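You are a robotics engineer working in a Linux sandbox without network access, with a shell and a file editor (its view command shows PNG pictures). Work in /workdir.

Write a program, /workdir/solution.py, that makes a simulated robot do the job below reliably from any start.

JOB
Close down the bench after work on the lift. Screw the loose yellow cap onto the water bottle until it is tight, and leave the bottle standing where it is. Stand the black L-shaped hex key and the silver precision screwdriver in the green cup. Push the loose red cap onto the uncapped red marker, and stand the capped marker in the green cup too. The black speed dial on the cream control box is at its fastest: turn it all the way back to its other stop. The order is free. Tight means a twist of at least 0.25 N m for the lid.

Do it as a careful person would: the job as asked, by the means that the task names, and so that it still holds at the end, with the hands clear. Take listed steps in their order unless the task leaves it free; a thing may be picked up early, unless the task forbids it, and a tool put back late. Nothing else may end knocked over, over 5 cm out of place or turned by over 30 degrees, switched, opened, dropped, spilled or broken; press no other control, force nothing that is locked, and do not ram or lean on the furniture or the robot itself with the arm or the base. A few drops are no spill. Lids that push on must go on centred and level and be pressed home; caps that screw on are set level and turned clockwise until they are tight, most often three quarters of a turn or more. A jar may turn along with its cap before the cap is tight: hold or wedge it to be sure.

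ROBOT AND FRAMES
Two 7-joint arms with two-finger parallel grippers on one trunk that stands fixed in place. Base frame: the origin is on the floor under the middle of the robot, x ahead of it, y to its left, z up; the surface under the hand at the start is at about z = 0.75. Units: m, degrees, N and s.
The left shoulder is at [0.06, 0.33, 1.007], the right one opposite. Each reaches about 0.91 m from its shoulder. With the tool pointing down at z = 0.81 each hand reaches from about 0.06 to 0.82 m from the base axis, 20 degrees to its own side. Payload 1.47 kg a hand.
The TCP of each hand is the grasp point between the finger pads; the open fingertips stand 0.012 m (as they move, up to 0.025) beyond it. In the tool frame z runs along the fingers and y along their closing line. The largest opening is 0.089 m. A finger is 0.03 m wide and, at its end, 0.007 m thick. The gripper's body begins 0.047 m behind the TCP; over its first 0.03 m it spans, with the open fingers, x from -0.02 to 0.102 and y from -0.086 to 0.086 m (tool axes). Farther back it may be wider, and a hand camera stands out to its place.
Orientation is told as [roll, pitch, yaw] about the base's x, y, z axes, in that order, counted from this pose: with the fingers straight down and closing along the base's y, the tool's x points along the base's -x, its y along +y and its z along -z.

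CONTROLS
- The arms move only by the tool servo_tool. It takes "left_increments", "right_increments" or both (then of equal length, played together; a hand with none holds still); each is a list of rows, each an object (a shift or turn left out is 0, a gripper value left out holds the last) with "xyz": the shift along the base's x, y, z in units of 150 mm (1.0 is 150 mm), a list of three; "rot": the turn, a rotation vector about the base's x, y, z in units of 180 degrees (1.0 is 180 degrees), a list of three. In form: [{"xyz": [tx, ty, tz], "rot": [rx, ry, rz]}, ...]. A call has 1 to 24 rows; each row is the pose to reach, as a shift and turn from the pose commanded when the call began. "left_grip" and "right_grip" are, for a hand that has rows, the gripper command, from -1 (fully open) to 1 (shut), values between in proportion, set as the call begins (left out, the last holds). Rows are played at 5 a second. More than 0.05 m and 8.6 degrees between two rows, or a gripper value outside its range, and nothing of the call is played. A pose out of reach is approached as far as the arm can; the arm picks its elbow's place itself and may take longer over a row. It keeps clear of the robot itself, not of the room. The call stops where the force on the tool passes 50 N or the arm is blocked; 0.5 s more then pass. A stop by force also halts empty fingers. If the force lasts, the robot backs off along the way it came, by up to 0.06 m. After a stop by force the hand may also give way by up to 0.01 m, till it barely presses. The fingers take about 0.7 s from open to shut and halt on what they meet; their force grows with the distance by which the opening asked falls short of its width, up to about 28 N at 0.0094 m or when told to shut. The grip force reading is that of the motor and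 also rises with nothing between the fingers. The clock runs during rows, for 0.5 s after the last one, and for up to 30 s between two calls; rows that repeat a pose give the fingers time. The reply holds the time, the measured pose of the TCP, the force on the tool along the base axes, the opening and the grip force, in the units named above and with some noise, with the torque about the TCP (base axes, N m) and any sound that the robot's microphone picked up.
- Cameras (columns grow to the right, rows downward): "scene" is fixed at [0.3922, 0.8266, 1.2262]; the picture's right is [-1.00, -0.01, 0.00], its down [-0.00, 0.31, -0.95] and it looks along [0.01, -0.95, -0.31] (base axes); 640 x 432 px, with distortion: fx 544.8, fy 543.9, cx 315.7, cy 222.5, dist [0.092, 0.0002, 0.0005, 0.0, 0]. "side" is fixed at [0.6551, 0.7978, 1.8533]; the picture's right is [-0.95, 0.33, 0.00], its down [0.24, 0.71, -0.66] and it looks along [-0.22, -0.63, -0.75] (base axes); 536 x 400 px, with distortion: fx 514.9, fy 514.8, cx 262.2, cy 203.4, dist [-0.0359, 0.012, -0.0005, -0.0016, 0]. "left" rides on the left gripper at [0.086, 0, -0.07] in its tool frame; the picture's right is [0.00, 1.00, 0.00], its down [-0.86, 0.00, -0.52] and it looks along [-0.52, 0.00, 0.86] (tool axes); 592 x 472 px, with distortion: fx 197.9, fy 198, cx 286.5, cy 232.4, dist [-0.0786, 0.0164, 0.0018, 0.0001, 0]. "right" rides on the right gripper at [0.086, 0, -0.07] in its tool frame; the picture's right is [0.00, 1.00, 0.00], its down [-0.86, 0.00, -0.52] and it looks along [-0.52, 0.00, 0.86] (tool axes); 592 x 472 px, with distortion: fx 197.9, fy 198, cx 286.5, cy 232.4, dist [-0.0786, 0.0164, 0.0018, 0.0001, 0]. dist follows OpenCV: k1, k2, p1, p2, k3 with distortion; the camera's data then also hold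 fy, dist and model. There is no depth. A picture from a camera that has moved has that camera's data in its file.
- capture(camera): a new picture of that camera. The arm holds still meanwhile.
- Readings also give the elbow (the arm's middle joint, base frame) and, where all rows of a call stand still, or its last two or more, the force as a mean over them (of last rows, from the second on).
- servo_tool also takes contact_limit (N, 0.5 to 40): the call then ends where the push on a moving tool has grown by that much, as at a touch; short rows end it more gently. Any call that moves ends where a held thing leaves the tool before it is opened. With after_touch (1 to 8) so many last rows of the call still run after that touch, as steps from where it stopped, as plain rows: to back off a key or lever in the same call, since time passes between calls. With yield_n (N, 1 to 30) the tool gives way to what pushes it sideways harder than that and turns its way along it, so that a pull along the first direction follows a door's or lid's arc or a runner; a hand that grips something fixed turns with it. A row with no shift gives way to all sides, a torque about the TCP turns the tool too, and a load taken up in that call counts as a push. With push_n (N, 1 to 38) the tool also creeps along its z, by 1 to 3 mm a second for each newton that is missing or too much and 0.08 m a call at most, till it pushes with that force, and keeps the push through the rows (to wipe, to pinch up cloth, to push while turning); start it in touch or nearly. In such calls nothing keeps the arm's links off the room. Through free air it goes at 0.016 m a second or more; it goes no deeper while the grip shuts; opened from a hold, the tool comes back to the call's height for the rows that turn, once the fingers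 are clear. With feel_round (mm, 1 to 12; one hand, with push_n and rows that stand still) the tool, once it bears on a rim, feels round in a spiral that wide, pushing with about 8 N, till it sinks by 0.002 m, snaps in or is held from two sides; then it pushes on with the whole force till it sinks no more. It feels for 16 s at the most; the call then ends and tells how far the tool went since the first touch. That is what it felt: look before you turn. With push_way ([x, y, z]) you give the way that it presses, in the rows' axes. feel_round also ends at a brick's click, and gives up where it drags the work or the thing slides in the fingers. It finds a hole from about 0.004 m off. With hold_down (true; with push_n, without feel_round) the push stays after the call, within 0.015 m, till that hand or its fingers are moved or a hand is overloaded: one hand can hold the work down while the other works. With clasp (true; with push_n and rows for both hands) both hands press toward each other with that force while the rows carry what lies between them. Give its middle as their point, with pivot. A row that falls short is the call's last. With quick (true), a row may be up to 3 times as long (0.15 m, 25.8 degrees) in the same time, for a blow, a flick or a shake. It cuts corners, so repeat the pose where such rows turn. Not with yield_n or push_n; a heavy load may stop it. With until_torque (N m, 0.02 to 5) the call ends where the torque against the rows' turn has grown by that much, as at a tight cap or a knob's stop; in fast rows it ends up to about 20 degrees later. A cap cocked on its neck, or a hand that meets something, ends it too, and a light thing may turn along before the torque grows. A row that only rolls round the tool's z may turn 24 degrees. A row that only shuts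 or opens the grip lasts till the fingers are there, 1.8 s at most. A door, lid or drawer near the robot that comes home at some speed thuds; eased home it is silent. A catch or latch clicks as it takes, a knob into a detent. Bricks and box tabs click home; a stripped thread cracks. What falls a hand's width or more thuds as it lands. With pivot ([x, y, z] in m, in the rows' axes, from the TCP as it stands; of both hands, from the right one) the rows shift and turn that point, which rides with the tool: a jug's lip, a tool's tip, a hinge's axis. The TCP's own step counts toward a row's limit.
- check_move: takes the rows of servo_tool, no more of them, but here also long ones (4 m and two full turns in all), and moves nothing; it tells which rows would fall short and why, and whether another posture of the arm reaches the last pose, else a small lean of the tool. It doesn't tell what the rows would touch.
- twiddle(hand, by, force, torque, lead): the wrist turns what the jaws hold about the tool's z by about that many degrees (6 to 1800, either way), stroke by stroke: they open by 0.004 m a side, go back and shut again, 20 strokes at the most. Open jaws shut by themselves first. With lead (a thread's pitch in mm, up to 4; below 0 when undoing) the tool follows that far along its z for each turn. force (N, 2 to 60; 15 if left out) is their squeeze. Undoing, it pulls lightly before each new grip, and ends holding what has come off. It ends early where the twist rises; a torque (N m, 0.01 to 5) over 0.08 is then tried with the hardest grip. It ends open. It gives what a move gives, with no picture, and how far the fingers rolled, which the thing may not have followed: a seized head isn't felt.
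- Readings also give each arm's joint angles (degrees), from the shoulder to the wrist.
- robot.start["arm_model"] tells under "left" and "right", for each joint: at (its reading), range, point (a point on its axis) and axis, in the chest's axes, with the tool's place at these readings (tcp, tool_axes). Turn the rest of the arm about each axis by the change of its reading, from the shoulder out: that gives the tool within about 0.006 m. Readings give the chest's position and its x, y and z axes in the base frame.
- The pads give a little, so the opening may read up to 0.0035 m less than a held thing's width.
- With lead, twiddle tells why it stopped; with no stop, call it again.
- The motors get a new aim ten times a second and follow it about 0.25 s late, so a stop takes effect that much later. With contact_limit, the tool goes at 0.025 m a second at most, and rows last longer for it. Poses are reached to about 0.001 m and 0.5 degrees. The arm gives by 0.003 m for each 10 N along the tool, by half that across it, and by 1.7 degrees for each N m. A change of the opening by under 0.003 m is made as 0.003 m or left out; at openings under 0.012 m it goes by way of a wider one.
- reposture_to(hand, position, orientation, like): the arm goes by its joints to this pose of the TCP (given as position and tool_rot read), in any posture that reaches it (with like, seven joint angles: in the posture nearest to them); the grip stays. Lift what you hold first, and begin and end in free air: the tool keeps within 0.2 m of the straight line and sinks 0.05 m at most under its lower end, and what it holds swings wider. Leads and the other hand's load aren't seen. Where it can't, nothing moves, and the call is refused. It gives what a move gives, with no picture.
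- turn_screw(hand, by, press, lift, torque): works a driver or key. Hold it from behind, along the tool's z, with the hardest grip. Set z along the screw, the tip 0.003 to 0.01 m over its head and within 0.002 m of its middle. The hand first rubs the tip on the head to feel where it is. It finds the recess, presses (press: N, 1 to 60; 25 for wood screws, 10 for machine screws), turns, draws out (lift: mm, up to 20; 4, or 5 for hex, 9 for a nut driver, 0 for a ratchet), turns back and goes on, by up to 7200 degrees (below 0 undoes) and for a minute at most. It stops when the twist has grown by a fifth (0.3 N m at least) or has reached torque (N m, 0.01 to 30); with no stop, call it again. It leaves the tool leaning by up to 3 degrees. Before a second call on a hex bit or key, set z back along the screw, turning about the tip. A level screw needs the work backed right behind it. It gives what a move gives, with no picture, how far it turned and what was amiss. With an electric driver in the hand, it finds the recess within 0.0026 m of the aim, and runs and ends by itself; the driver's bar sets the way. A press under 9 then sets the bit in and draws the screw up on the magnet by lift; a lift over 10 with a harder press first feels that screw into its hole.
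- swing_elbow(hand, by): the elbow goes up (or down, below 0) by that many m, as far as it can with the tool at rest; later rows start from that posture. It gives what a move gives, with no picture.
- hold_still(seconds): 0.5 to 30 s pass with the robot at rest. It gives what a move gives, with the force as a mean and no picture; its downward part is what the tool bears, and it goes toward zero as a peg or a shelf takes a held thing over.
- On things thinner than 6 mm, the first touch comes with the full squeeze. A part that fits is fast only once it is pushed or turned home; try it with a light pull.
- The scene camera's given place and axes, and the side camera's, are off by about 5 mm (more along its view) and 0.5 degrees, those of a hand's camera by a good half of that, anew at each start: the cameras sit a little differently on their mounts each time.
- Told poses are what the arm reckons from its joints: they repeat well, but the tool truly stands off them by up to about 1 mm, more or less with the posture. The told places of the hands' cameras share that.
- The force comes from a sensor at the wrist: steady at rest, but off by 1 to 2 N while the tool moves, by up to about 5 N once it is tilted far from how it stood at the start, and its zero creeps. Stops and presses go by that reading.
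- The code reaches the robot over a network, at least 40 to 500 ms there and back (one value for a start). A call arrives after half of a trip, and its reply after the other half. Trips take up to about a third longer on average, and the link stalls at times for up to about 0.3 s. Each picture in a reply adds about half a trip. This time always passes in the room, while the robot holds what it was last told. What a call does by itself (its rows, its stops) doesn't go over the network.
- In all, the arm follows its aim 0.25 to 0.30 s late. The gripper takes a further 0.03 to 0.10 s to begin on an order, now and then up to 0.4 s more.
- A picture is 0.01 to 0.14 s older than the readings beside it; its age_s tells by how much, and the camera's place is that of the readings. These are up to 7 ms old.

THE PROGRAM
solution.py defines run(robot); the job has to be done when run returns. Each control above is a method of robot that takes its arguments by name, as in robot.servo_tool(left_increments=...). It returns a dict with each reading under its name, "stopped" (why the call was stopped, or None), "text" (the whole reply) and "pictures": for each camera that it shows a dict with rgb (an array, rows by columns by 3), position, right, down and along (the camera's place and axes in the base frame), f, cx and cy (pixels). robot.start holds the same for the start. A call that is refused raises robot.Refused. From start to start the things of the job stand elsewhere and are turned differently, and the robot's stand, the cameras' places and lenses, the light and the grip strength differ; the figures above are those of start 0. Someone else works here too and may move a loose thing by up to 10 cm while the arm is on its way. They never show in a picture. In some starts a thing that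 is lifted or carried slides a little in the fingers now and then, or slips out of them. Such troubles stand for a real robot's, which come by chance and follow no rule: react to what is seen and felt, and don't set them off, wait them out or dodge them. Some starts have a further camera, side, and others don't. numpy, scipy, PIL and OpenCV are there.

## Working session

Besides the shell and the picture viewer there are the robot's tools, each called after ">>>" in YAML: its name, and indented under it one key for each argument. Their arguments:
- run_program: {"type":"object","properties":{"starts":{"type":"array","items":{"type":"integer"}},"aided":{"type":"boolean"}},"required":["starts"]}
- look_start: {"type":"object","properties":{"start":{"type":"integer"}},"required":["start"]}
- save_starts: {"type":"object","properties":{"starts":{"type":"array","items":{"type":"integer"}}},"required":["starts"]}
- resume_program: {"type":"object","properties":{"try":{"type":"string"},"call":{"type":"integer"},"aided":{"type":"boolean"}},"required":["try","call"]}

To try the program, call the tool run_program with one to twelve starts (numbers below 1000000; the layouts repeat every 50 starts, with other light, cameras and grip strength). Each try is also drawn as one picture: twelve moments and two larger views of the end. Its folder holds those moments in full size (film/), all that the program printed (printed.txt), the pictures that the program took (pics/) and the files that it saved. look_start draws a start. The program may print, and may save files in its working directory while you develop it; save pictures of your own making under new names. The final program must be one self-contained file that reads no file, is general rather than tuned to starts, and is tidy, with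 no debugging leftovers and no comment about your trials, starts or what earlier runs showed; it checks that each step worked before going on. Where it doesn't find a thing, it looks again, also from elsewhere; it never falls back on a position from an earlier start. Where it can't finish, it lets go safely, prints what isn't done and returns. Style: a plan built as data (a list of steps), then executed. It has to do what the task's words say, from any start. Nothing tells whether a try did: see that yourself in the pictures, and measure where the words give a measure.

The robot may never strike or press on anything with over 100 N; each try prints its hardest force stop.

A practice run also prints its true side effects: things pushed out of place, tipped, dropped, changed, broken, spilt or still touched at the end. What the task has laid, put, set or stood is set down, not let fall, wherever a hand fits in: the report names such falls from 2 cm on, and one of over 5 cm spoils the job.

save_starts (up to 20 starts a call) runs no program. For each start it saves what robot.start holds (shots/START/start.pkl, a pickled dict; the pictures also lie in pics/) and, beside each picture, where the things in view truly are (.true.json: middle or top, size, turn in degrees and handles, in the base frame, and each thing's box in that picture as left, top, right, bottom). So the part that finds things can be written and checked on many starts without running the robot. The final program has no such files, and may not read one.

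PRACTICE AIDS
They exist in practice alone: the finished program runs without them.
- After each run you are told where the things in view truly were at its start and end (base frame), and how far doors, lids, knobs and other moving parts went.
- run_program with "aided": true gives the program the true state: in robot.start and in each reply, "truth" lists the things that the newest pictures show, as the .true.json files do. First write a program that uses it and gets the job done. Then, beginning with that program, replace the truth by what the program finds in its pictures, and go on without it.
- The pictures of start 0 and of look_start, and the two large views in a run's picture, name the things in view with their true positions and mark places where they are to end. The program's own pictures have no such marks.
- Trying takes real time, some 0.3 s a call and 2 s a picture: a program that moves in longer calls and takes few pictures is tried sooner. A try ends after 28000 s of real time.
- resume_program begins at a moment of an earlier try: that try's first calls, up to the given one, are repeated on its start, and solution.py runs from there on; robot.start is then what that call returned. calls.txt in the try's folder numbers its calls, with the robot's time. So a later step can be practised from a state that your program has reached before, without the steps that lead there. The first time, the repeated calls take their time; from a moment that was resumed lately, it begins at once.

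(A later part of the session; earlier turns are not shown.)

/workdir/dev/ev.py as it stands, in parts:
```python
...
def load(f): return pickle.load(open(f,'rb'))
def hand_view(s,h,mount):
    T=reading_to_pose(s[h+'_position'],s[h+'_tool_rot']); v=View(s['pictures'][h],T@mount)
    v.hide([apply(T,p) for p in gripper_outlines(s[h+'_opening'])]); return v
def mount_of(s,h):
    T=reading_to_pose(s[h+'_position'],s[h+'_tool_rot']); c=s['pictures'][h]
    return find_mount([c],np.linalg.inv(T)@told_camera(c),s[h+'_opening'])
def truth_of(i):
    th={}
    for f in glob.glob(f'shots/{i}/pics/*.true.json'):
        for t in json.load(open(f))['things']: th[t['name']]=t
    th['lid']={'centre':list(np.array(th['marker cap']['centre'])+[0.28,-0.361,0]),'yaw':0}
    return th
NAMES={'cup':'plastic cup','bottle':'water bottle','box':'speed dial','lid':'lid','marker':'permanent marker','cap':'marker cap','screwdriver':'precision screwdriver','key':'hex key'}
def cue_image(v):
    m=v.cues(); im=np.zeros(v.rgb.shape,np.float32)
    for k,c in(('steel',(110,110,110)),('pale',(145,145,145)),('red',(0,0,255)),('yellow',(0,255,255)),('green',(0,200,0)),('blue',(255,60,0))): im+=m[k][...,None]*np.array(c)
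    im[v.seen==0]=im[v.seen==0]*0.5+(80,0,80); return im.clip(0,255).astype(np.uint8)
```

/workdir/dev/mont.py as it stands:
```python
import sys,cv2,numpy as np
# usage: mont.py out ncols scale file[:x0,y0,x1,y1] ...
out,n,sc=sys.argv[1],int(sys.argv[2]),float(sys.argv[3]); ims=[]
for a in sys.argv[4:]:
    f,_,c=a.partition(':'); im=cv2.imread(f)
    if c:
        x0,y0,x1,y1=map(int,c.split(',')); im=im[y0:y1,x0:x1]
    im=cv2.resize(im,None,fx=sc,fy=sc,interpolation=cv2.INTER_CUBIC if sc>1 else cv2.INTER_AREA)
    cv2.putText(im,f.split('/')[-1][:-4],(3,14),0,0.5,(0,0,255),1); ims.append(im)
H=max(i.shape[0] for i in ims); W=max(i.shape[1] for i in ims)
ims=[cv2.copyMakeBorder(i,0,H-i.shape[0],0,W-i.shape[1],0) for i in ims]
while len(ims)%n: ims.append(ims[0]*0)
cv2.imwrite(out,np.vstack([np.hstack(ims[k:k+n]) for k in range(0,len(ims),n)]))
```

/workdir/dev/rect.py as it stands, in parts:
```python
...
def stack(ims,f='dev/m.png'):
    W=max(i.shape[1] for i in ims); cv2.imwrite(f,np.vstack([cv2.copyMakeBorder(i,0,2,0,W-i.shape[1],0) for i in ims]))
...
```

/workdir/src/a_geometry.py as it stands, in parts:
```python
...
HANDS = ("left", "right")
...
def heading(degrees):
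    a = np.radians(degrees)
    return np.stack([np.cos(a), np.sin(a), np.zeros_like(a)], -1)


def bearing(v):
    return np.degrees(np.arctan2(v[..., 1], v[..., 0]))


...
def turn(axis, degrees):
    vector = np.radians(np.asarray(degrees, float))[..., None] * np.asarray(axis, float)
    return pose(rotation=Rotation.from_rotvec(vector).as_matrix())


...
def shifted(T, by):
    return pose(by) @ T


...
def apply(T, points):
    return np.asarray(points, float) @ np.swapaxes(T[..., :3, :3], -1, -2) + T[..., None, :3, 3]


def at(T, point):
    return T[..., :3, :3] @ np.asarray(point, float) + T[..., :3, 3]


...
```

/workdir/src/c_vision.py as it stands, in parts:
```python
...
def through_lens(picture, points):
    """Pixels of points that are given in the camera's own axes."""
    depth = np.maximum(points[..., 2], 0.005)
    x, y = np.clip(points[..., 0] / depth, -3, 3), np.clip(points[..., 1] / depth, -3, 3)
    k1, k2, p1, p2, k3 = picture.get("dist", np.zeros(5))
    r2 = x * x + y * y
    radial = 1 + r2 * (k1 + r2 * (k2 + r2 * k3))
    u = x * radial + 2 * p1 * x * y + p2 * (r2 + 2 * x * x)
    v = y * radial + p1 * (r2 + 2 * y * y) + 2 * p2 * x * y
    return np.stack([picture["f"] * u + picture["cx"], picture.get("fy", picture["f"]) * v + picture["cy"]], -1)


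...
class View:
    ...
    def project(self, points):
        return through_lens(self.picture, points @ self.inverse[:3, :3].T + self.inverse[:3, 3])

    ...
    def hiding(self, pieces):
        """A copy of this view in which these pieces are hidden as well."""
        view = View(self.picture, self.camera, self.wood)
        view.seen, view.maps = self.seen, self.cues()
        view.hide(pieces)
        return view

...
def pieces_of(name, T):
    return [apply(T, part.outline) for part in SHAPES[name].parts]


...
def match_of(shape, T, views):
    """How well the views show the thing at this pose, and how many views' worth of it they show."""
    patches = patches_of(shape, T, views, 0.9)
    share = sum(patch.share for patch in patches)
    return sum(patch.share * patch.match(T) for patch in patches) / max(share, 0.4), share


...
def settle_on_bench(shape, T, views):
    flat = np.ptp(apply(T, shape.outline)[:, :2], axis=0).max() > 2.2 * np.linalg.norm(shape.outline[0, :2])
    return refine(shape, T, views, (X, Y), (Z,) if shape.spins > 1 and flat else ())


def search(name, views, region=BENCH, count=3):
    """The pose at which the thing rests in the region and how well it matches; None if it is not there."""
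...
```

```bash
cd /workdir; python dev/mont.py dev/m.png 2 1 start0/pics/000_scene.png start0/pics/000_side.png start0/pics/000_left.png start0/pics/000_right.png; python dev/tab.py | head -32
```

```text
 0 0.53,-0.03,   8|0.65,-0.10, -90|0.44,-0.02,  14|0.34, 0.10,  86|0.41,-0.15,-161|0.45, 0.10, -90|0.37, 0.26, -90|0.74, 0.10,  70
 1 0.40,-0.15, -78|   -none-        |0.57,-0.15, -64|0.45, 0.38,  -3|0.37,-0.41, 106|0.50, 0.00, -90|0.42, 0.16, -90|0.79,-0.00,  70
 2 0.38,-0.08,  35|   -none-        |0.57, 0.24,-118|0.47, 0.40, -35|0.49,-0.10,  73|0.45, 0.10, -90|0.37, 0.26, -90|0.74, 0.10,  70
 3 0.46, 0.17,  38|   -none-        |0.57, 0.10, -90|0.46, 0.32,  82|0.56,-0.18,  84|0.45, 0.05, -90|0.37, 0.21, -90|0.74, 0.05,  70
 4 0.49,-0.06,   0|   -none-        |0.62, 0.08,-172|0.45, 0.13,-114|0.51,-0.24, -93|0.50, 0.05, -90|0.42, 0.21, -90|0.79, 0.05,  70
 5 0.48,-0.03,  46|   -none-        |0.57, 0.10, -90|0.49, 0.21,-166|0.44,-0.28, -18|0.45, 0.05, -90|0.37, 0.21, -90|0.74, 0.05,  70
 6 0.57,-0.30, 146|   -none-        |0.47,-0.11,-124|0.47, 0.36,-178|0.35,-0.47,-101|0.45, 0.00, -90|0.37, 0.16, -90|0.74,-0.00,  70
 7 0.46,-0.10,  46|   -none-        |0.50, 0.28,  -2|0.43, 0.18,  95|0.33,-0.13,-135|0.40, 0.10, -90|0.32, 0.26, -90|0.69, 0.10,  70
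 8 0.32,-0.21,-100|0.60,-0.20, -90|0.45,-0.09,  68|0.35, 0.27, -97|0.34,-0.47, -95|0.40, 0.00, -90|0.32, 0.16, -90|0.69,-0.00,  70
 9 0.51,-0.30, -95|   -none-        |0.43, 0.18, 109|0.43, 0.30, -33|0.41,-0.20, -87|0.40, 0.00, -90|0.32, 0.16, -90|0.69,-0.00,  70
10 0.54, 0.01,-176|0.65,-0.10, -90|0.48, 0.18,  51|0.48, 0.45,  68|0.37,-0.16, -95|0.45, 0.10, -90|0.37, 0.26, -90|0.74, 0.10,  70
11 0.42, 0.10,-179|   -none-        |0.53, 0.13, -66|0.39, 0.32,  -4|0.33,-0.29,  93|0.45, 0.00, -90|0.37, 0.16, -90|0.74,-0.00,  70
12 0.46,-0.06,   1|0.65,-0.15, -90|0.49, 0.14, -73|0.56, 0.26, -95|0.36,-0.19,-132|0.45, 0.05, -90|0.37, 0.21, -90|0.74, 0.05,  70
13 0.42,-0.11,-106|   -none-        |0.54, 0.14,  69|0.41, 0.34, 163|0.54,-0.22, 151|0.45, 0.00, -90|0.37, 0.16, -90|0.74,-0.00,  70
14 0.34,-0.14, -22|0.60,-0.10, -90|0.37, 0.03, 150|0.31, 0.18, -23|0.42,-0.23, 175|0.40, 0.10, -90|0.32, 0.26, -90|0.69, 0.10,  70
15 0.38,-0.12,   9|   -none-        |0.52, 0.23, -91|0.49, 0.12,  -1|0.36,-0.29, 101|0.40, 0.00, -90|0.32, 0.16, -90|0.69,-0.00,  70
16 0.54,-0.09,-102|   -none-        |0.55, 0.29, 141|0.39, 0.31, 118|0.39,-0.12,-122|0.50, 0.05, -90|0.42, 0.21, -90|0.79, 0.05,  70
17 0.56,-0.05, 162|   -none-        |0.60, 0.13,-175|0.50, 0.18, 168|0.42,-0.17, 108|0.50, 0.05, -90|0.42, 0.21, -90|0.79, 0.05,  70
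18 0.56,-0.27,-135|0.65,-0.20, -90|0.49, 0.13,  25|0.40, 0.24,  83|0.35,-0.39,-136|0.45, 0.00, -90|0.37, 0.16, -90|0.74,-0.00,  70
19 0.53,-0.10, 107|   -none-        |0.61, 0.19,  79|0.47, 0.12, 103|0.43,-0.28, 135|0.50, 0.05, -90|0.42, 0.21, -90|0.79, 0.05,  70
20 0.34,-0.10, -74|0.65,-0.15, -90|0.54, 0.16,-168|0.55, 0.41,-102|0.38,-0.31,  11|0.45, 0.05, -90|0.37, 0.21, -90|0.74, 0.05,  70
21 0.41,-0.02, 173|   -none-        |0.57, 0.10, -90|0.54, 0.21, 148|0.50,-0.22, 139|0.45, 0.05, -90|0.37, 0.21, -90|0.74, 0.05,  70
22 0.56, 0.17,  83|   -none-        |0.39,-0.06, -70|0.38, 0.35, 106|0.56,-0.29,  26|0.45, 0.05, -90|0.37, 0.21, -90|0.74, 0.05,  70
23 0.53,-0.06, -26|   -none-        |0.54, 0.22,-167|0.42, 0.14, 137|0.63,-0.28, -30|0.50, 0.05, -90|0.42, 0.21, -90|0.79, 0.05,  70
24 0.35,-0.14, -31|   -none-        |0.52, 0.25, 132|0.43, 0.43,  39|0.31,-0.30, -90|0.45, 0.05, -90|0.37, 0.21, -90|0.74, 0.05,  70
25 0.47, 0.03, -28|   -none-        |0.60, 0.18,-147|0.50, 0.41, 152|0.52,-0.25, 174|0.50, 0.10, -90|0.42, 0.26, -90|0.79, 0.10,  70
26 0.41,-0.04,  97|   -none-        |0.43, 0.12,  99|0.53, 0.25,-168|0.46,-0.25,  59|0.45, 0.05, -90|0.37, 0.21, -90|0.74, 0.05,  70
27 0.33,-0.20,-137|0.60,-0.15, -90|0.41, 0.15,  -8|0.44,-0.02,  98|0.50,-0.28, -35|0.40, 0.05, -90|0.32, 0.21, -90|0.69, 0.05,  70
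28 0.61, 0.04,-100|   -none-        |0.61, 0.23, 169|0.45, 0.34, 150|0.49,-0.30,  75|0.50, 0.00, -90|0.42, 0.16, -90|0.79,-0.00,  70
29 0.37,-0.10,-163|   -none-        |0.53,-0.08,  17|0.43, 0.17,  68|0.39,-0.28,-178|0.45, 0.05, -90|0.37, 0.21, -90|0.74, 0.05,  70
speed dial 30 {((), None, ())}
plastic cup 30 {((0.074, 0.072, 0.1), 0, (0.75, 0.85))}
```

View /workdir/dev/m.png

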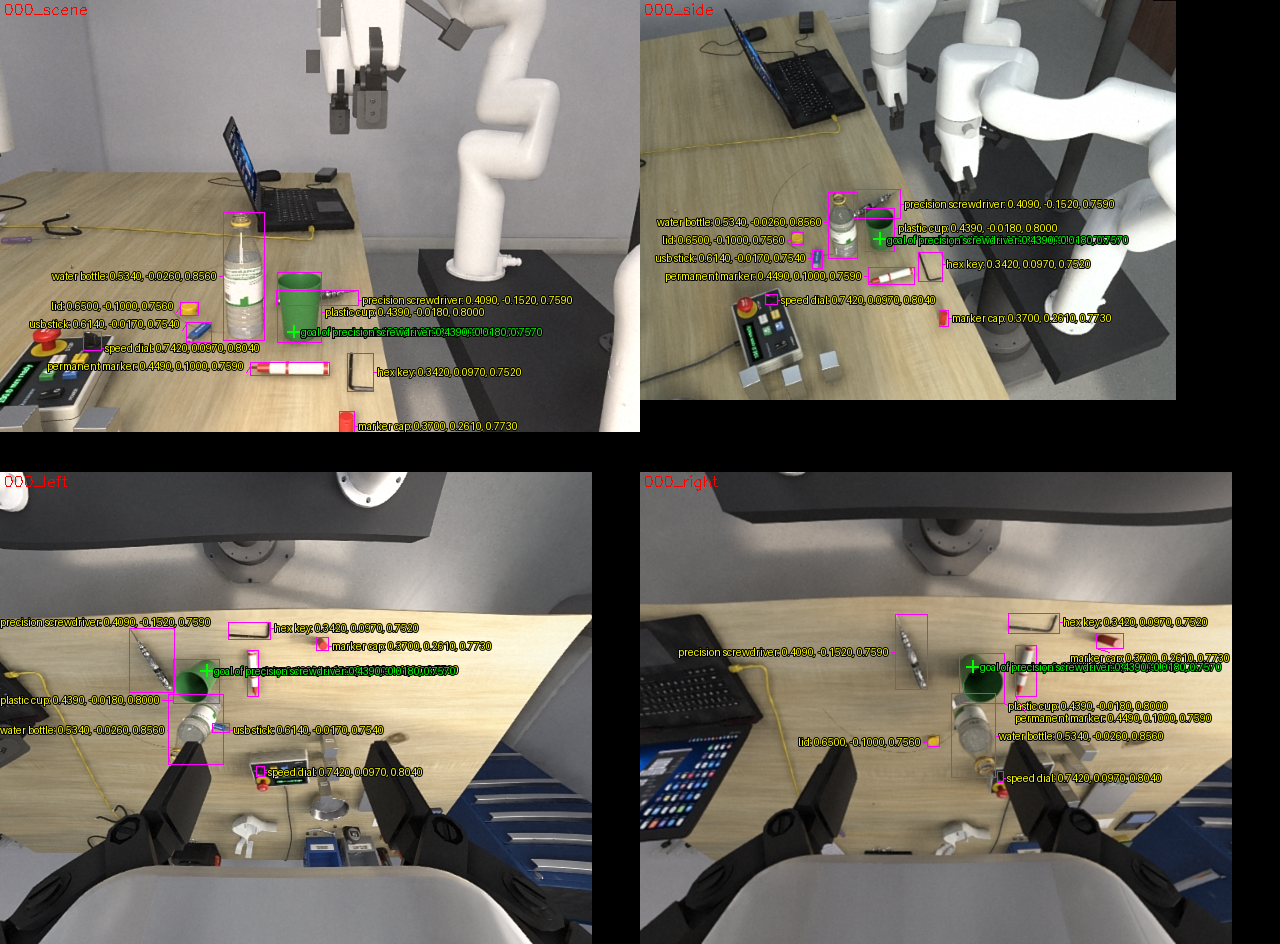

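```bash
cd /workdir; cat > dev/v2.py <<'EOF'
exec(open('dev/ev.py').read())
ids=[int(a) for a in sys.argv[1].split(',')] if len(sys.argv)>1 and sys.argv[1]!='all' else range(30)
names=sys.argv[2].split(',') if len(sys.argv)>2 else ['cup','bottle','box','lid','cap','marker','screwdriver','key']
def true_ref(n,t):
    c=np.array(t['centre']); y=t.get('yaw',0)
    if n=='key': return c+0.045*heading(y)-0.0155*heading(y+90), y+180
    if n=='marker': return c-0.059*heading(y+90), y+90
    if n=='screwdriver': return c-0.083*heading(y), y
    if n=='box': return c,6
    return c,None
for i in ids:
    s=load(f'shots/{i}/start.pkl'); th=truth_of(i)
    t0=time.time()
    views=[hand_view(s,h,mount_of(s,h)) for h in HANDS]
    out=[]
    for n in names:
        T,m=search(n,views)
        if T is None: out.append('%s NONE %.2f'%(n[:4],m)); continue
        if NAMES[n] not in th: out.append('%s ? %.2f'%(n[:4],m)); continue
        p,y=true_ref(n,th[NAMES[n]]); d=(T[:2,3]-p[:2])*1000
        a=0 if y is None else (bearing(T[:3,0] if n=='box' else T[:3,2])-y+180)%360-180
        out.append('%s %.1f,%.1f,%.0f %.2f'%(n[:4],*d,a,m))
        if n in('cup','bottle','box','lid','cap','marker','screwdriver'): views=[v.hiding(pieces_of(n,T)) for v in views]
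    print(i,'%.1fs'%(time.time()-t0),' | '.join(out))
EOF
python dev/v2.py 0,1,2,3,4,5
```

```text
0 5.5s cup 3.6,-0.7,0 0.90 | bott NONE 0.25 | box 3.3,3.6,-2 0.64 | lid NONE 0.51 | cap 3.1,-1.7,0 0.59 | mark 2.9,-0.8,0 0.60 | scre 4.6,-0.1,0 0.71 | key NONE 0.36
1 5.1s cup -0.5,-2.1,0 0.91 | bott NONE 0.06 | box 2.1,-3.3,-1 0.61 | lid -0.8,-1.7,0 0.68 | cap 0.6,-2.6,0 0.67 | mark 0.3,-1.4,-0 0.64 | scre -1.2,-1.7,0 0.66 | key NONE 0.36
2 4.9s cup -1.8,0.1,0 0.90 | bott NONE 0.13 | box -3.2,3.4,-1 0.62 | lid -1.1,1.2,0 0.69 | cap -1.3,-1.1,0 0.62 | mark -1.2,0.0,0 0.62 | scre NONE 0.47 | key NONE 0.41
3 4.9s cup 3.7,-2.8,0 0.88 | bott NONE 0.25 | box 2.8,-2.1,-1 0.56 | lid -0.6,-3.2,0 0.67 | cap 3.7,-0.9,0 0.69 | mark 1.6,-0.2,-1 0.58 | scre -109.5,-364.3,-82 0.50 | key NONE 0.41
4 4.8s cup 3.4,-1.2,0 0.88 | bott NONE 0.17 | box -0.8,2.1,-3 0.53 | lid 1.6,-4.2,0 0.70 | cap 2.2,-2.7,0 0.62 | mark 0.9,-1.9,-0 0.61 | scre NONE 0.47 | key NONE 0.29
5 4.8s cup -3.9,-1.1,0 0.91 | bott NONE 0.29 | box -6.4,-0.1,-2 0.59 | lid NONE 0.55 | cap -4.0,-2.6,0 0.68 | mark -3.1,-1.1,-0 0.46 | scre NONE 0.43 | key NONE 0.30
```

```bash
cd /workdir; cat > dev/v3.py <<'EOF'
exec(open('dev/ev.py').read())
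exec(open('dev/v2.py').read().split('for i in ids')[0].split('\n',1)[1])
R={}
for i in ids:
    s=load(f'shots/{i}/start.pkl'); th=truth_of(i)
    for h in HANDS:
        v=hand_view(s,h,mount_of(s,h))
        for n in names:
            if NAMES[n] not in th: continue
            p,y=true_ref(n,th[NAMES[n]]); sh=SHAPES[n]
            T0=shifted(turn(Z,y or 0)@sh.rests[0][0],p*(1,1,0))
            if n=='key' and T0[:3,0]@heading(y-90)<0: T0=shifted(turn(Z,y or 0)@sh.rests[1][0],p*(1,1,0))
            T=settle_on_bench(sh,T0,[v]); m,share=match_of(sh,T,[v])
            if share>0.8:
                c=sh.middle; d=v.project(at(T,c))-v.project(at(T0,c))
                R.setdefault(n,[]).append((*d,m,i,h=='left'))
for n in R:
    a=np.array(R[n]); print(n,len(a),'px bias',np.median(a[:,:2],0).round(2),'sd',a[:,:2].std(0).round(2),'match',np.percentile(a[:,2],[0,10,50,90]).round(2),'worst',a[np.argsort(a[:,2])[:4],3:].astype(int).tolist())
EOF
python dev/v3.py all
```

```text
cup 60 px bias [-0.56 -0.17] sd [0.65 0.76] match [0.82 0.85 0.9  0.94] worst [[7, 1], [7, 0], [10, 0], [6, 0]]
box 32 px bias [-0.42  0.15] sd [0.63 0.58] match [0.52 0.56 0.6  0.64] worst [[28, 1], [19, 1], [23, 1], [11, 0]]
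cap 60 px bias [-0.69 -0.08] sd [1.   0.88] match [0.5  0.56 0.69 0.77] worst [[14, 0], [7, 0], [6, 0], [2, 0]]
marker 60 px bias [-0.43 -0.29] sd [0.66 0.73] match [0.1  0.48 0.63 0.73] worst [[14, 0], [21, 0], [25, 0], [5, 0]]
screwdriver 59 px bias [-0.76 -0.19] sd [5.02 5.02] match [0.36 0.46 0.56 0.69] worst [[29, 1], [13, 0], [23, 1], [23, 0]]
key 60 px bias [-0.55 -0.48] sd [1.05 1.04] match [0.04 0.32 0.54 0.72] worst [[12, 0], [7, 0], [10, 0], [3, 0]]
bottle 46 px bias [-0.48  2.22] sd [2.22 1.29] match [0.28 0.34 0.51 0.62] worst [[13, 0], [25, 0], [7, 0], [4, 0]]
lid 49 px bias [-0.56 -0.67] sd [0.57 0.64] match [0.4  0.57 0.66 0.71] worst [[7, 0], [16, 1], [5, 1], [16, 0]]
```

```bash
cd /workdir; python - <<'EOF'
s=open('src/c_vision.py').read()
s=s.replace('''    return np.stack([picture["f"] * u + picture["cx"], picture.get("fy", picture["f"]) * v + picture["cy"]], -1)''','''    fx, fy = picture["f"], picture.get("fy", picture["f"])
    return np.stack([fx * u + picture["cx"] - 0.5, fy * v + picture["cy"] - 0.5], -1)''')
open('src/c_vision.py','w').write(s)
EOF
python dev/v3.py all
cat > dev/v4.py <<'EOF'
exec(open('dev/ev.py').read())
exec(open('dev/v2.py').read().split('for i in ids')[0].split('\n',3)[3])
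def crop(v,n,T,size=200):
    sh=SHAPES[n]; px=v.project(apply(T,sh.outline)); c=(px.min(0)+px.max(0))/2; r=np.ptp(px,axis=0).max()/2+8
    k=size/(2*r); M=np.array([[k,0,size/2-k*c[0]],[0,k,size/2-k*c[1]]])
    a=cv2.warpAffine(v.picture['rgb'][...,::-1].copy(),M,(size,size),flags=cv2.INTER_CUBIC); b=cv2.warpAffine(cue_image(v),M,(size,size),flags=cv2.INTER_NEAREST)
    for p in sh.parts:
        if p.cue: cv2.polylines(b,[cv2.convexHull((v.project(apply(T,p.outline))@M[:,:2].T+M[:,2]).astype(np.int32))],True,(255,128,255),1)
    return np.vstack([a,b])
if __name__=='__main__':
  ims=[]
  for a in sys.argv[1:]:
    n,i,h=a.split(','); i=int(i); h='left' if h=='1' else 'right'
    s=load(f'shots/{i}/start.pkl'); th=truth_of(i); v=hand_view(s,h,mount_of(s,h))
    p,y=true_ref(n,th[NAMES[n]]); sh=SHAPES[n]
    T0=shifted(turn(Z,y or 0)@sh.rests[0][0],p*(1,1,0))
    if n=='key' and T0[:3,0]@heading(y-90)<0: T0=shifted(turn(Z,y or 0)@sh.rests[1][0],p*(1,1,0))
    ims.append(crop(v,n,T0))
  while len(ims)%7: ims.append(ims[0]*0)
  cv2.imwrite('dev/m.png',np.vstack([np.hstack(ims[k:k+7]) for k in range(0,len(ims),7)]))
EOF
python dev/v4.py key,12,0 key,7,0 key,10,0 key,3,0 key,5,1 marker,14,0 marker,21,0 screwdriver,29,1 screwdriver,13,0 screwdriver,23,1 screwdriver,3,0 bottle,13,0 bottle,25,0 bottle,1,1
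```

```text
cup 60 px bias [-0.16  0.24] sd [0.65 0.76] match [0.82 0.85 0.9  0.94] worst [[7, 1], [7, 0], [10, 0], [6, 0]]
box 32 px bias [-0.03  0.51] sd [0.63 0.59] match [0.52 0.57 0.61 0.65] worst [[28, 1], [23, 1], [11, 0], [16, 1]]
cap 60 px bias [-0.4  0.3] sd [1.04 0.88] match [0.5  0.55 0.69 0.77] worst [[14, 0], [7, 0], [6, 0], [2, 0]]
marker 60 px bias [-0.03  0.03] sd [0.67 0.75] match [0.1  0.49 0.63 0.73] worst [[14, 0], [21, 0], [25, 0], [5, 0]]
screwdriver 59 px bias [-0.51 -0.03] sd [5.31 4.93] match [0.36 0.46 0.56 0.68] worst [[13, 0], [29, 1], [23, 1], [23, 0]]
key 60 px bias [-0.34 -0.02] sd [0.91 0.9 ] match [0.04 0.34 0.54 0.73] worst [[12, 0], [7, 0], [10, 0], [3, 0]]
bottle 46 px bias [-0.14  2.49] sd [2.18 1.27] match [0.28 0.34 0.51 0.62] worst [[13, 0], [25, 0], [4, 0], [7, 0]]
lid 49 px bias [-0.18 -0.27] sd [0.57 0.64] match [0.4  0.57 0.66 0.72] worst [[7, 0], [16, 1], [5, 1], [16, 0]]
```

View /workdir/dev/m.png

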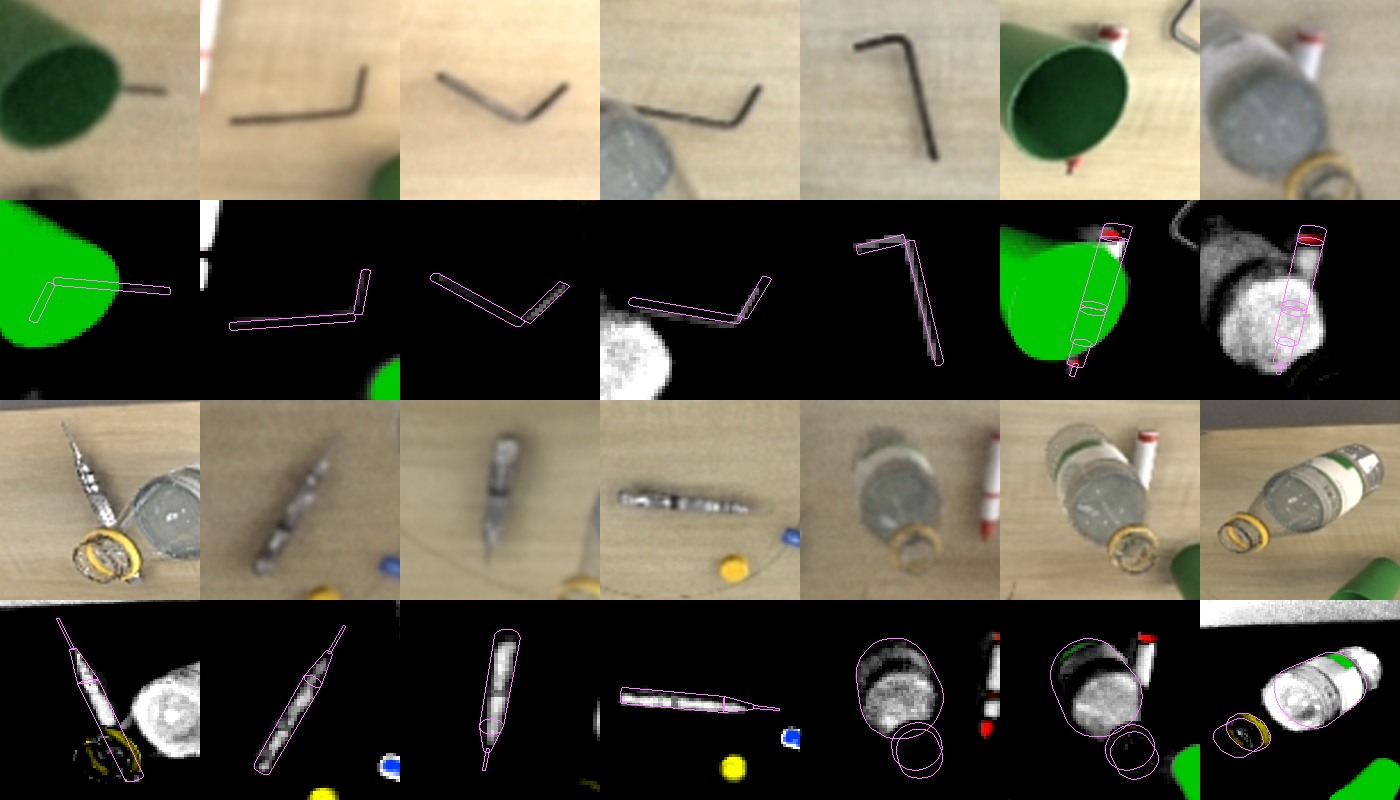

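```bash
cd /workdir; for r in runs/*; do echo $r: $(ls $r | grep pkl | tr '\n' ' ') '|' $(ls $r/pics | grep png | tr '\n' ' '); done; python - <<'EOF'
import pickle,numpy as np
s=pickle.load(open('shots/0/start.pkl','rb'))
print(s['arm_model']['left']['range']); print(np.round(s['arm_model']['left']['point'],3).tolist()); print(s.keys())
EOF
tail -5 runs/009_start0/printed.txt | cut -c1-330; cat solution.py | tail -40
```

```text
runs/003_start0: bottle.pkl dial.pkl driver.pkl lid.pkl marker.pkl mcap.pkl shut.pkl | 000_left.png 000_right.png 000_scene.png 000_side.png 005_left.png 010_left.png 015_left.png 022_right.png 027_right.png 032_right.png 040_right.png
runs/004_start0: dial20.pkl dial40.pkl dial70.pkl f-1.pkl f0.6.pkl f0.pkl f1.pkl | 000_left.png 000_right.png 000_scene.png 000_side.png 040_left.png 045_left.png 050_left.png 056_left.png 061_left.png 065_left.png 070_left.png
runs/005_start0: c0.pkl c1.pkl k0.pkl k1.pkl k2.pkl k2s.pkl k3.pkl k4.pkl m1.pkl m2.pkl m3.pkl m4.pkl m5.pkl m6.pkl | 000_left.png 000_right.png 000_scene.png 000_side.png 005_left.png 012_left.png 015_left.png 016_scene.png 019_side.png 023_left.png 029_left.png 032_left.png 041_right.png 045_right.png 046_left.png 047_side.png 054_right.png 057_right.png
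runs/006_start0: m0.pkl m00.pkl m1.pkl m2.pkl m3.pkl m5.pkl m6.pkl | 038_right.png 043_right.png 048_right.png 051_right.png 052_left.png 058_right.png 061_right.png
runs/007_start0: m00.pkl m1.pkl m2.pkl m3.pkl m5.pkl m6.pkl s0.pkl | 044_right.png 054_right.png 060_right.png 066_right.png 069_right.png 070_left.png 075_right.png 079_right.png
runs/008_start0: m5.pkl m6.pkl m7.pkl | 071_left.png 077_right.png 079_right.png 084_right.png
runs/009_start0: b0.pkl b1.pkl b2.pkl b3.pkl b4.pkl b5.pkl b60.pkl b61.pkl b62.pkl b63.pkl b7.pkl d0.pkl d1.pkl d2.pkl d3.pkl l0.pkl | 000_left.png 000_right.png 000_scene.png 000_side.png 006_right.png 014_left.png 018_left.png 021_left.png 022_right.png 025_left.png 028_left.png 030_left.png 032_left.png 035_left.png 037_left.png 040_left.png 050_left.png 053_left.png 057_left.png 060_left.png
[[-175.0, 175.0], [-116.0, 118.0], [-175.0, 175.0], [-3.0, 181.0], [-175.0, 175.0], [-95.0, 178.0], [-175.0, 175.0]]
[[0.06, 0.33, 0.0], [0.06, 0.33, 0.0], [-0.03, 0.44, 0.256], [0.009, 0.415, 0.281], [0.286, 0.228, 0.389], [0.286, 0.228, 0.389], [0.347, 0.183, 0.292]]
dict_keys(['stopped', 'text', 't', 'left_position', 'left_tool_rot', 'left_ft_force', 'left_moment', 'left_opening', 'left_grip_force', 'left_joint angles', 'left_elbow', 'right_position', 'right_tool_rot', 'right_ft_force', 'right_moment', 'right_opening', 'right_grip_force', 'right_joint angles', 'right_elbow', 'chest position', 'chest axes', 'pictures', 'arm_model'])
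#41 dial l t 94.1 [0.7358, 0.1005, 0.8313] [-0.6, 30.0, 150.7] F [-0.4, 0.1, 0.0] M [-0.02, -0.06, 0.01] op 0.0217 0.0 q [15, 40, 4, 95, 10, 16, -20]  
#43 grip l t 95.5 [0.736, 0.1007, 0.8316] [-0.6, 30.0, 150.8] F [-0.4, 1.5, 0.1] M [-0.19, -0.25, 0.01] op 0.0068 28.3 q [15, 40, 4, 95, 10, 16, -20]  
#44 turned l t 100.1 [0.7374, 0.0911, 0.8319] [-0.6, 30.4, -135.9] F [2.5, 0.4, 0.6] M [0.14, -0.26, 0.01] op 0.0068 27.7 q [52, 61, -44, 68, 10, 52, 69] stopped in row 20 (left hand): the torque grew by the amount asked; the commanded pose is now the measured one {'heard': 'click', 'stopped in row 20 (left hand)': 'the torque g
    speed dial [0.742, 0.095, 0.804] None None None 2.9
    speed dial [0.742, 0.095, 0.804] None None None 1.3
        try: self.call('reposture_to',hand=h,position=p,orientation=o,like=np.degrees(q[0]).tolist())
        except self.robot.Refused as e: print('refused',e)
        print('  want',np.degrees(q[0]).round(),c.round(2)); self.say(h,'repo')
    def say(self,h,tag=''):
        l=self.state; extra={k:v for k,v in self.reply.items() if not k.startswith(('left','right','chest')) and k not in('t','text','stopped','truth','pictures')}
        print('#%d'%self.n,tag,h[0],'t',l['t'],l[h+'_position'],l[h+'_tool_rot'],'F',l[h+'_ft_force'],'M',l[h+'_moment'],'op',l[h+'_opening'],l[h+'_grip_force'],'q',np.round(l[h+'_joint angles']).astype(int).tolist(),(l['stopped'] or '')[:150],extra or '')
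    def cap(self,c,tag,names=()):
        r=self.call('capture',camera=c); pickle.dump(dict(self.state),open(tag+'.pkl','wb'))
        for t in r.get('truth',[]):
            if t['name'] in names: print('   ',t['name'],t['centre'],t.get('yaw'),t.get('tilt'),t.get('foot_top_z'),t.get('now',''))
def low_grasp(c,side,lean,w,gap):
    T=tool([0,0,0],side,lean)
    a=at(T,[-0.015*np.clip(lean/15,-1,1),0,fingertip(w)])
    T=shifted(T,np.array([c[0]-a[0],c[1]-a[1],0]))
    return shifted(T,Z*(TABLE+gap-apply(T,finger_corners(w))[:,2].min()))
def run(robot):
    r=Rig(robot); L,R='left','right'
    B=np.array([0.534,-0.026,0.75]); lid=np.array([0.65,-0.1,0.75])
    r.line(L,tool([0.4,0.35,1.1],-90))
    G=tool(lid+[0,0,0.003+fingertip(0.032)],-60)
    r.repo(R,shifted(G,0.27*Z)); r.line(R,shifted(G,0.04*Z),width=0.05); r.line(R,G,contact_limit=3); r.cap(R,'l0',['lid']); r.grip(R,0); r.say(R,'lid')
    r.by(R,0.28*Z); r.line(R,tool([0.5,-0.12,1.06],130)) if False else None
    r.repo(R,tool([0.5,-0.12,1.06],190))
    H=tool(B+[0,0,0.115],-80,75); H=shifted(H,-0.002*H[:3,2])
    P=shifted(H,-0.075*H[:3,2])
    r.repo(L,shifted(P,0.17*Z)); r.line(L,P); r.cap(L,'b0',['water bottle']); r.line(L,H,contact_limit=4); r.say(L,'around'); r.grip(L,0.055); r.say(L,'held'); r.cap(L,'b1',['water bottle'])
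    G=tool(B+[0.002,0,0.213+0.003+fingertip(0.032)+0.006],190)
    r.line(R,shifted(G,0.03*Z)); r.line(R,G); r.say(R,'over'); r.cap(L,'b2',['water bottle','lid']); r.cap(R,'b3')
    r.by(R,-0.025*Z,contact_limit=3,step=0.003); r.say(R,'touch'); r.cap(L,'b4',['water bottle','lid'])
    r.play(R,r.pose(R)[None],push_n=8,feel_round=4); r.say(R,'feel'); r.cap(L,'b5',['water bottle','lid'])
    for k in range(4):
        T=r.pose(R); r.play(R,np.array([turned(T,T[:3,3],Z,-a) for a in np.arange(10,81,10)]),push_n=6,until_torque=0.4); r.say(R,'turn'); print('    ',r.state['left_moment'])
        r.cap(L,'b6%d'%k,['water bottle','lid'])
        if r.state['stopped'] or 'torque' in r.state['text']: break
    r.call('twiddle',hand=R,by=360,force=28,torque=0.4,lead=3); r.say(R,'twiddle'); print(r.reply['text'][-300:]); r.cap(L,'b7',['water bottle','lid'])
    r.by(R,0.08*Z); r.grip(L,0.089); r.line(L,P); r.by(L,0.17*Z); r.line(R,tool([0.4,-0.35,1.1],100))
    D=np.array([0.742,0.097,0.802]); G=tool([0,0,0],-29,30); G=shifted(G,D-at(G,[-0.006,0,fingertip(0.01)])+0.004*Z)
    r.repo(L,shifted(G,0.22*Z)); r.line(L,shifted(G,0.03*Z),width=0.022); r.cap(L,'d0'); r.line(L,G,contact_limit=3); r.say(L,'dial'); r.cap(L,'d1'); r.grip(L,0); r.say(L,'grip')
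    T=r.pose(L); r.play(L,np.array([turned(T,D,Z,a) for a in np.arange(4,81,4)]),until_torque=0.3); r.say(L,'turned'); r.cap(L,'d2',['speed dial'])
    r.grip(L,0.02); r.by(L,0.05*Z); r.cap(L,'d3',['speed dial'])
```

```bash
cd /workdir; python dev/mont.py dev/m.png 3 1.6 runs/009_start0/pics/050_left.png:140,110,440,370 runs/009_start0/pics/057_left.png:140,110,440,370 runs/009_start0/pics/060_left.png:140,110,440,370 runs/009_start0/pics/021_left.png:140,0,440,260 runs/009_start0/pics/022_right.png:140,110,440,370 runs/005_start0/pics/032_left.png:140,60,440,320
```

```text
(no output)
```

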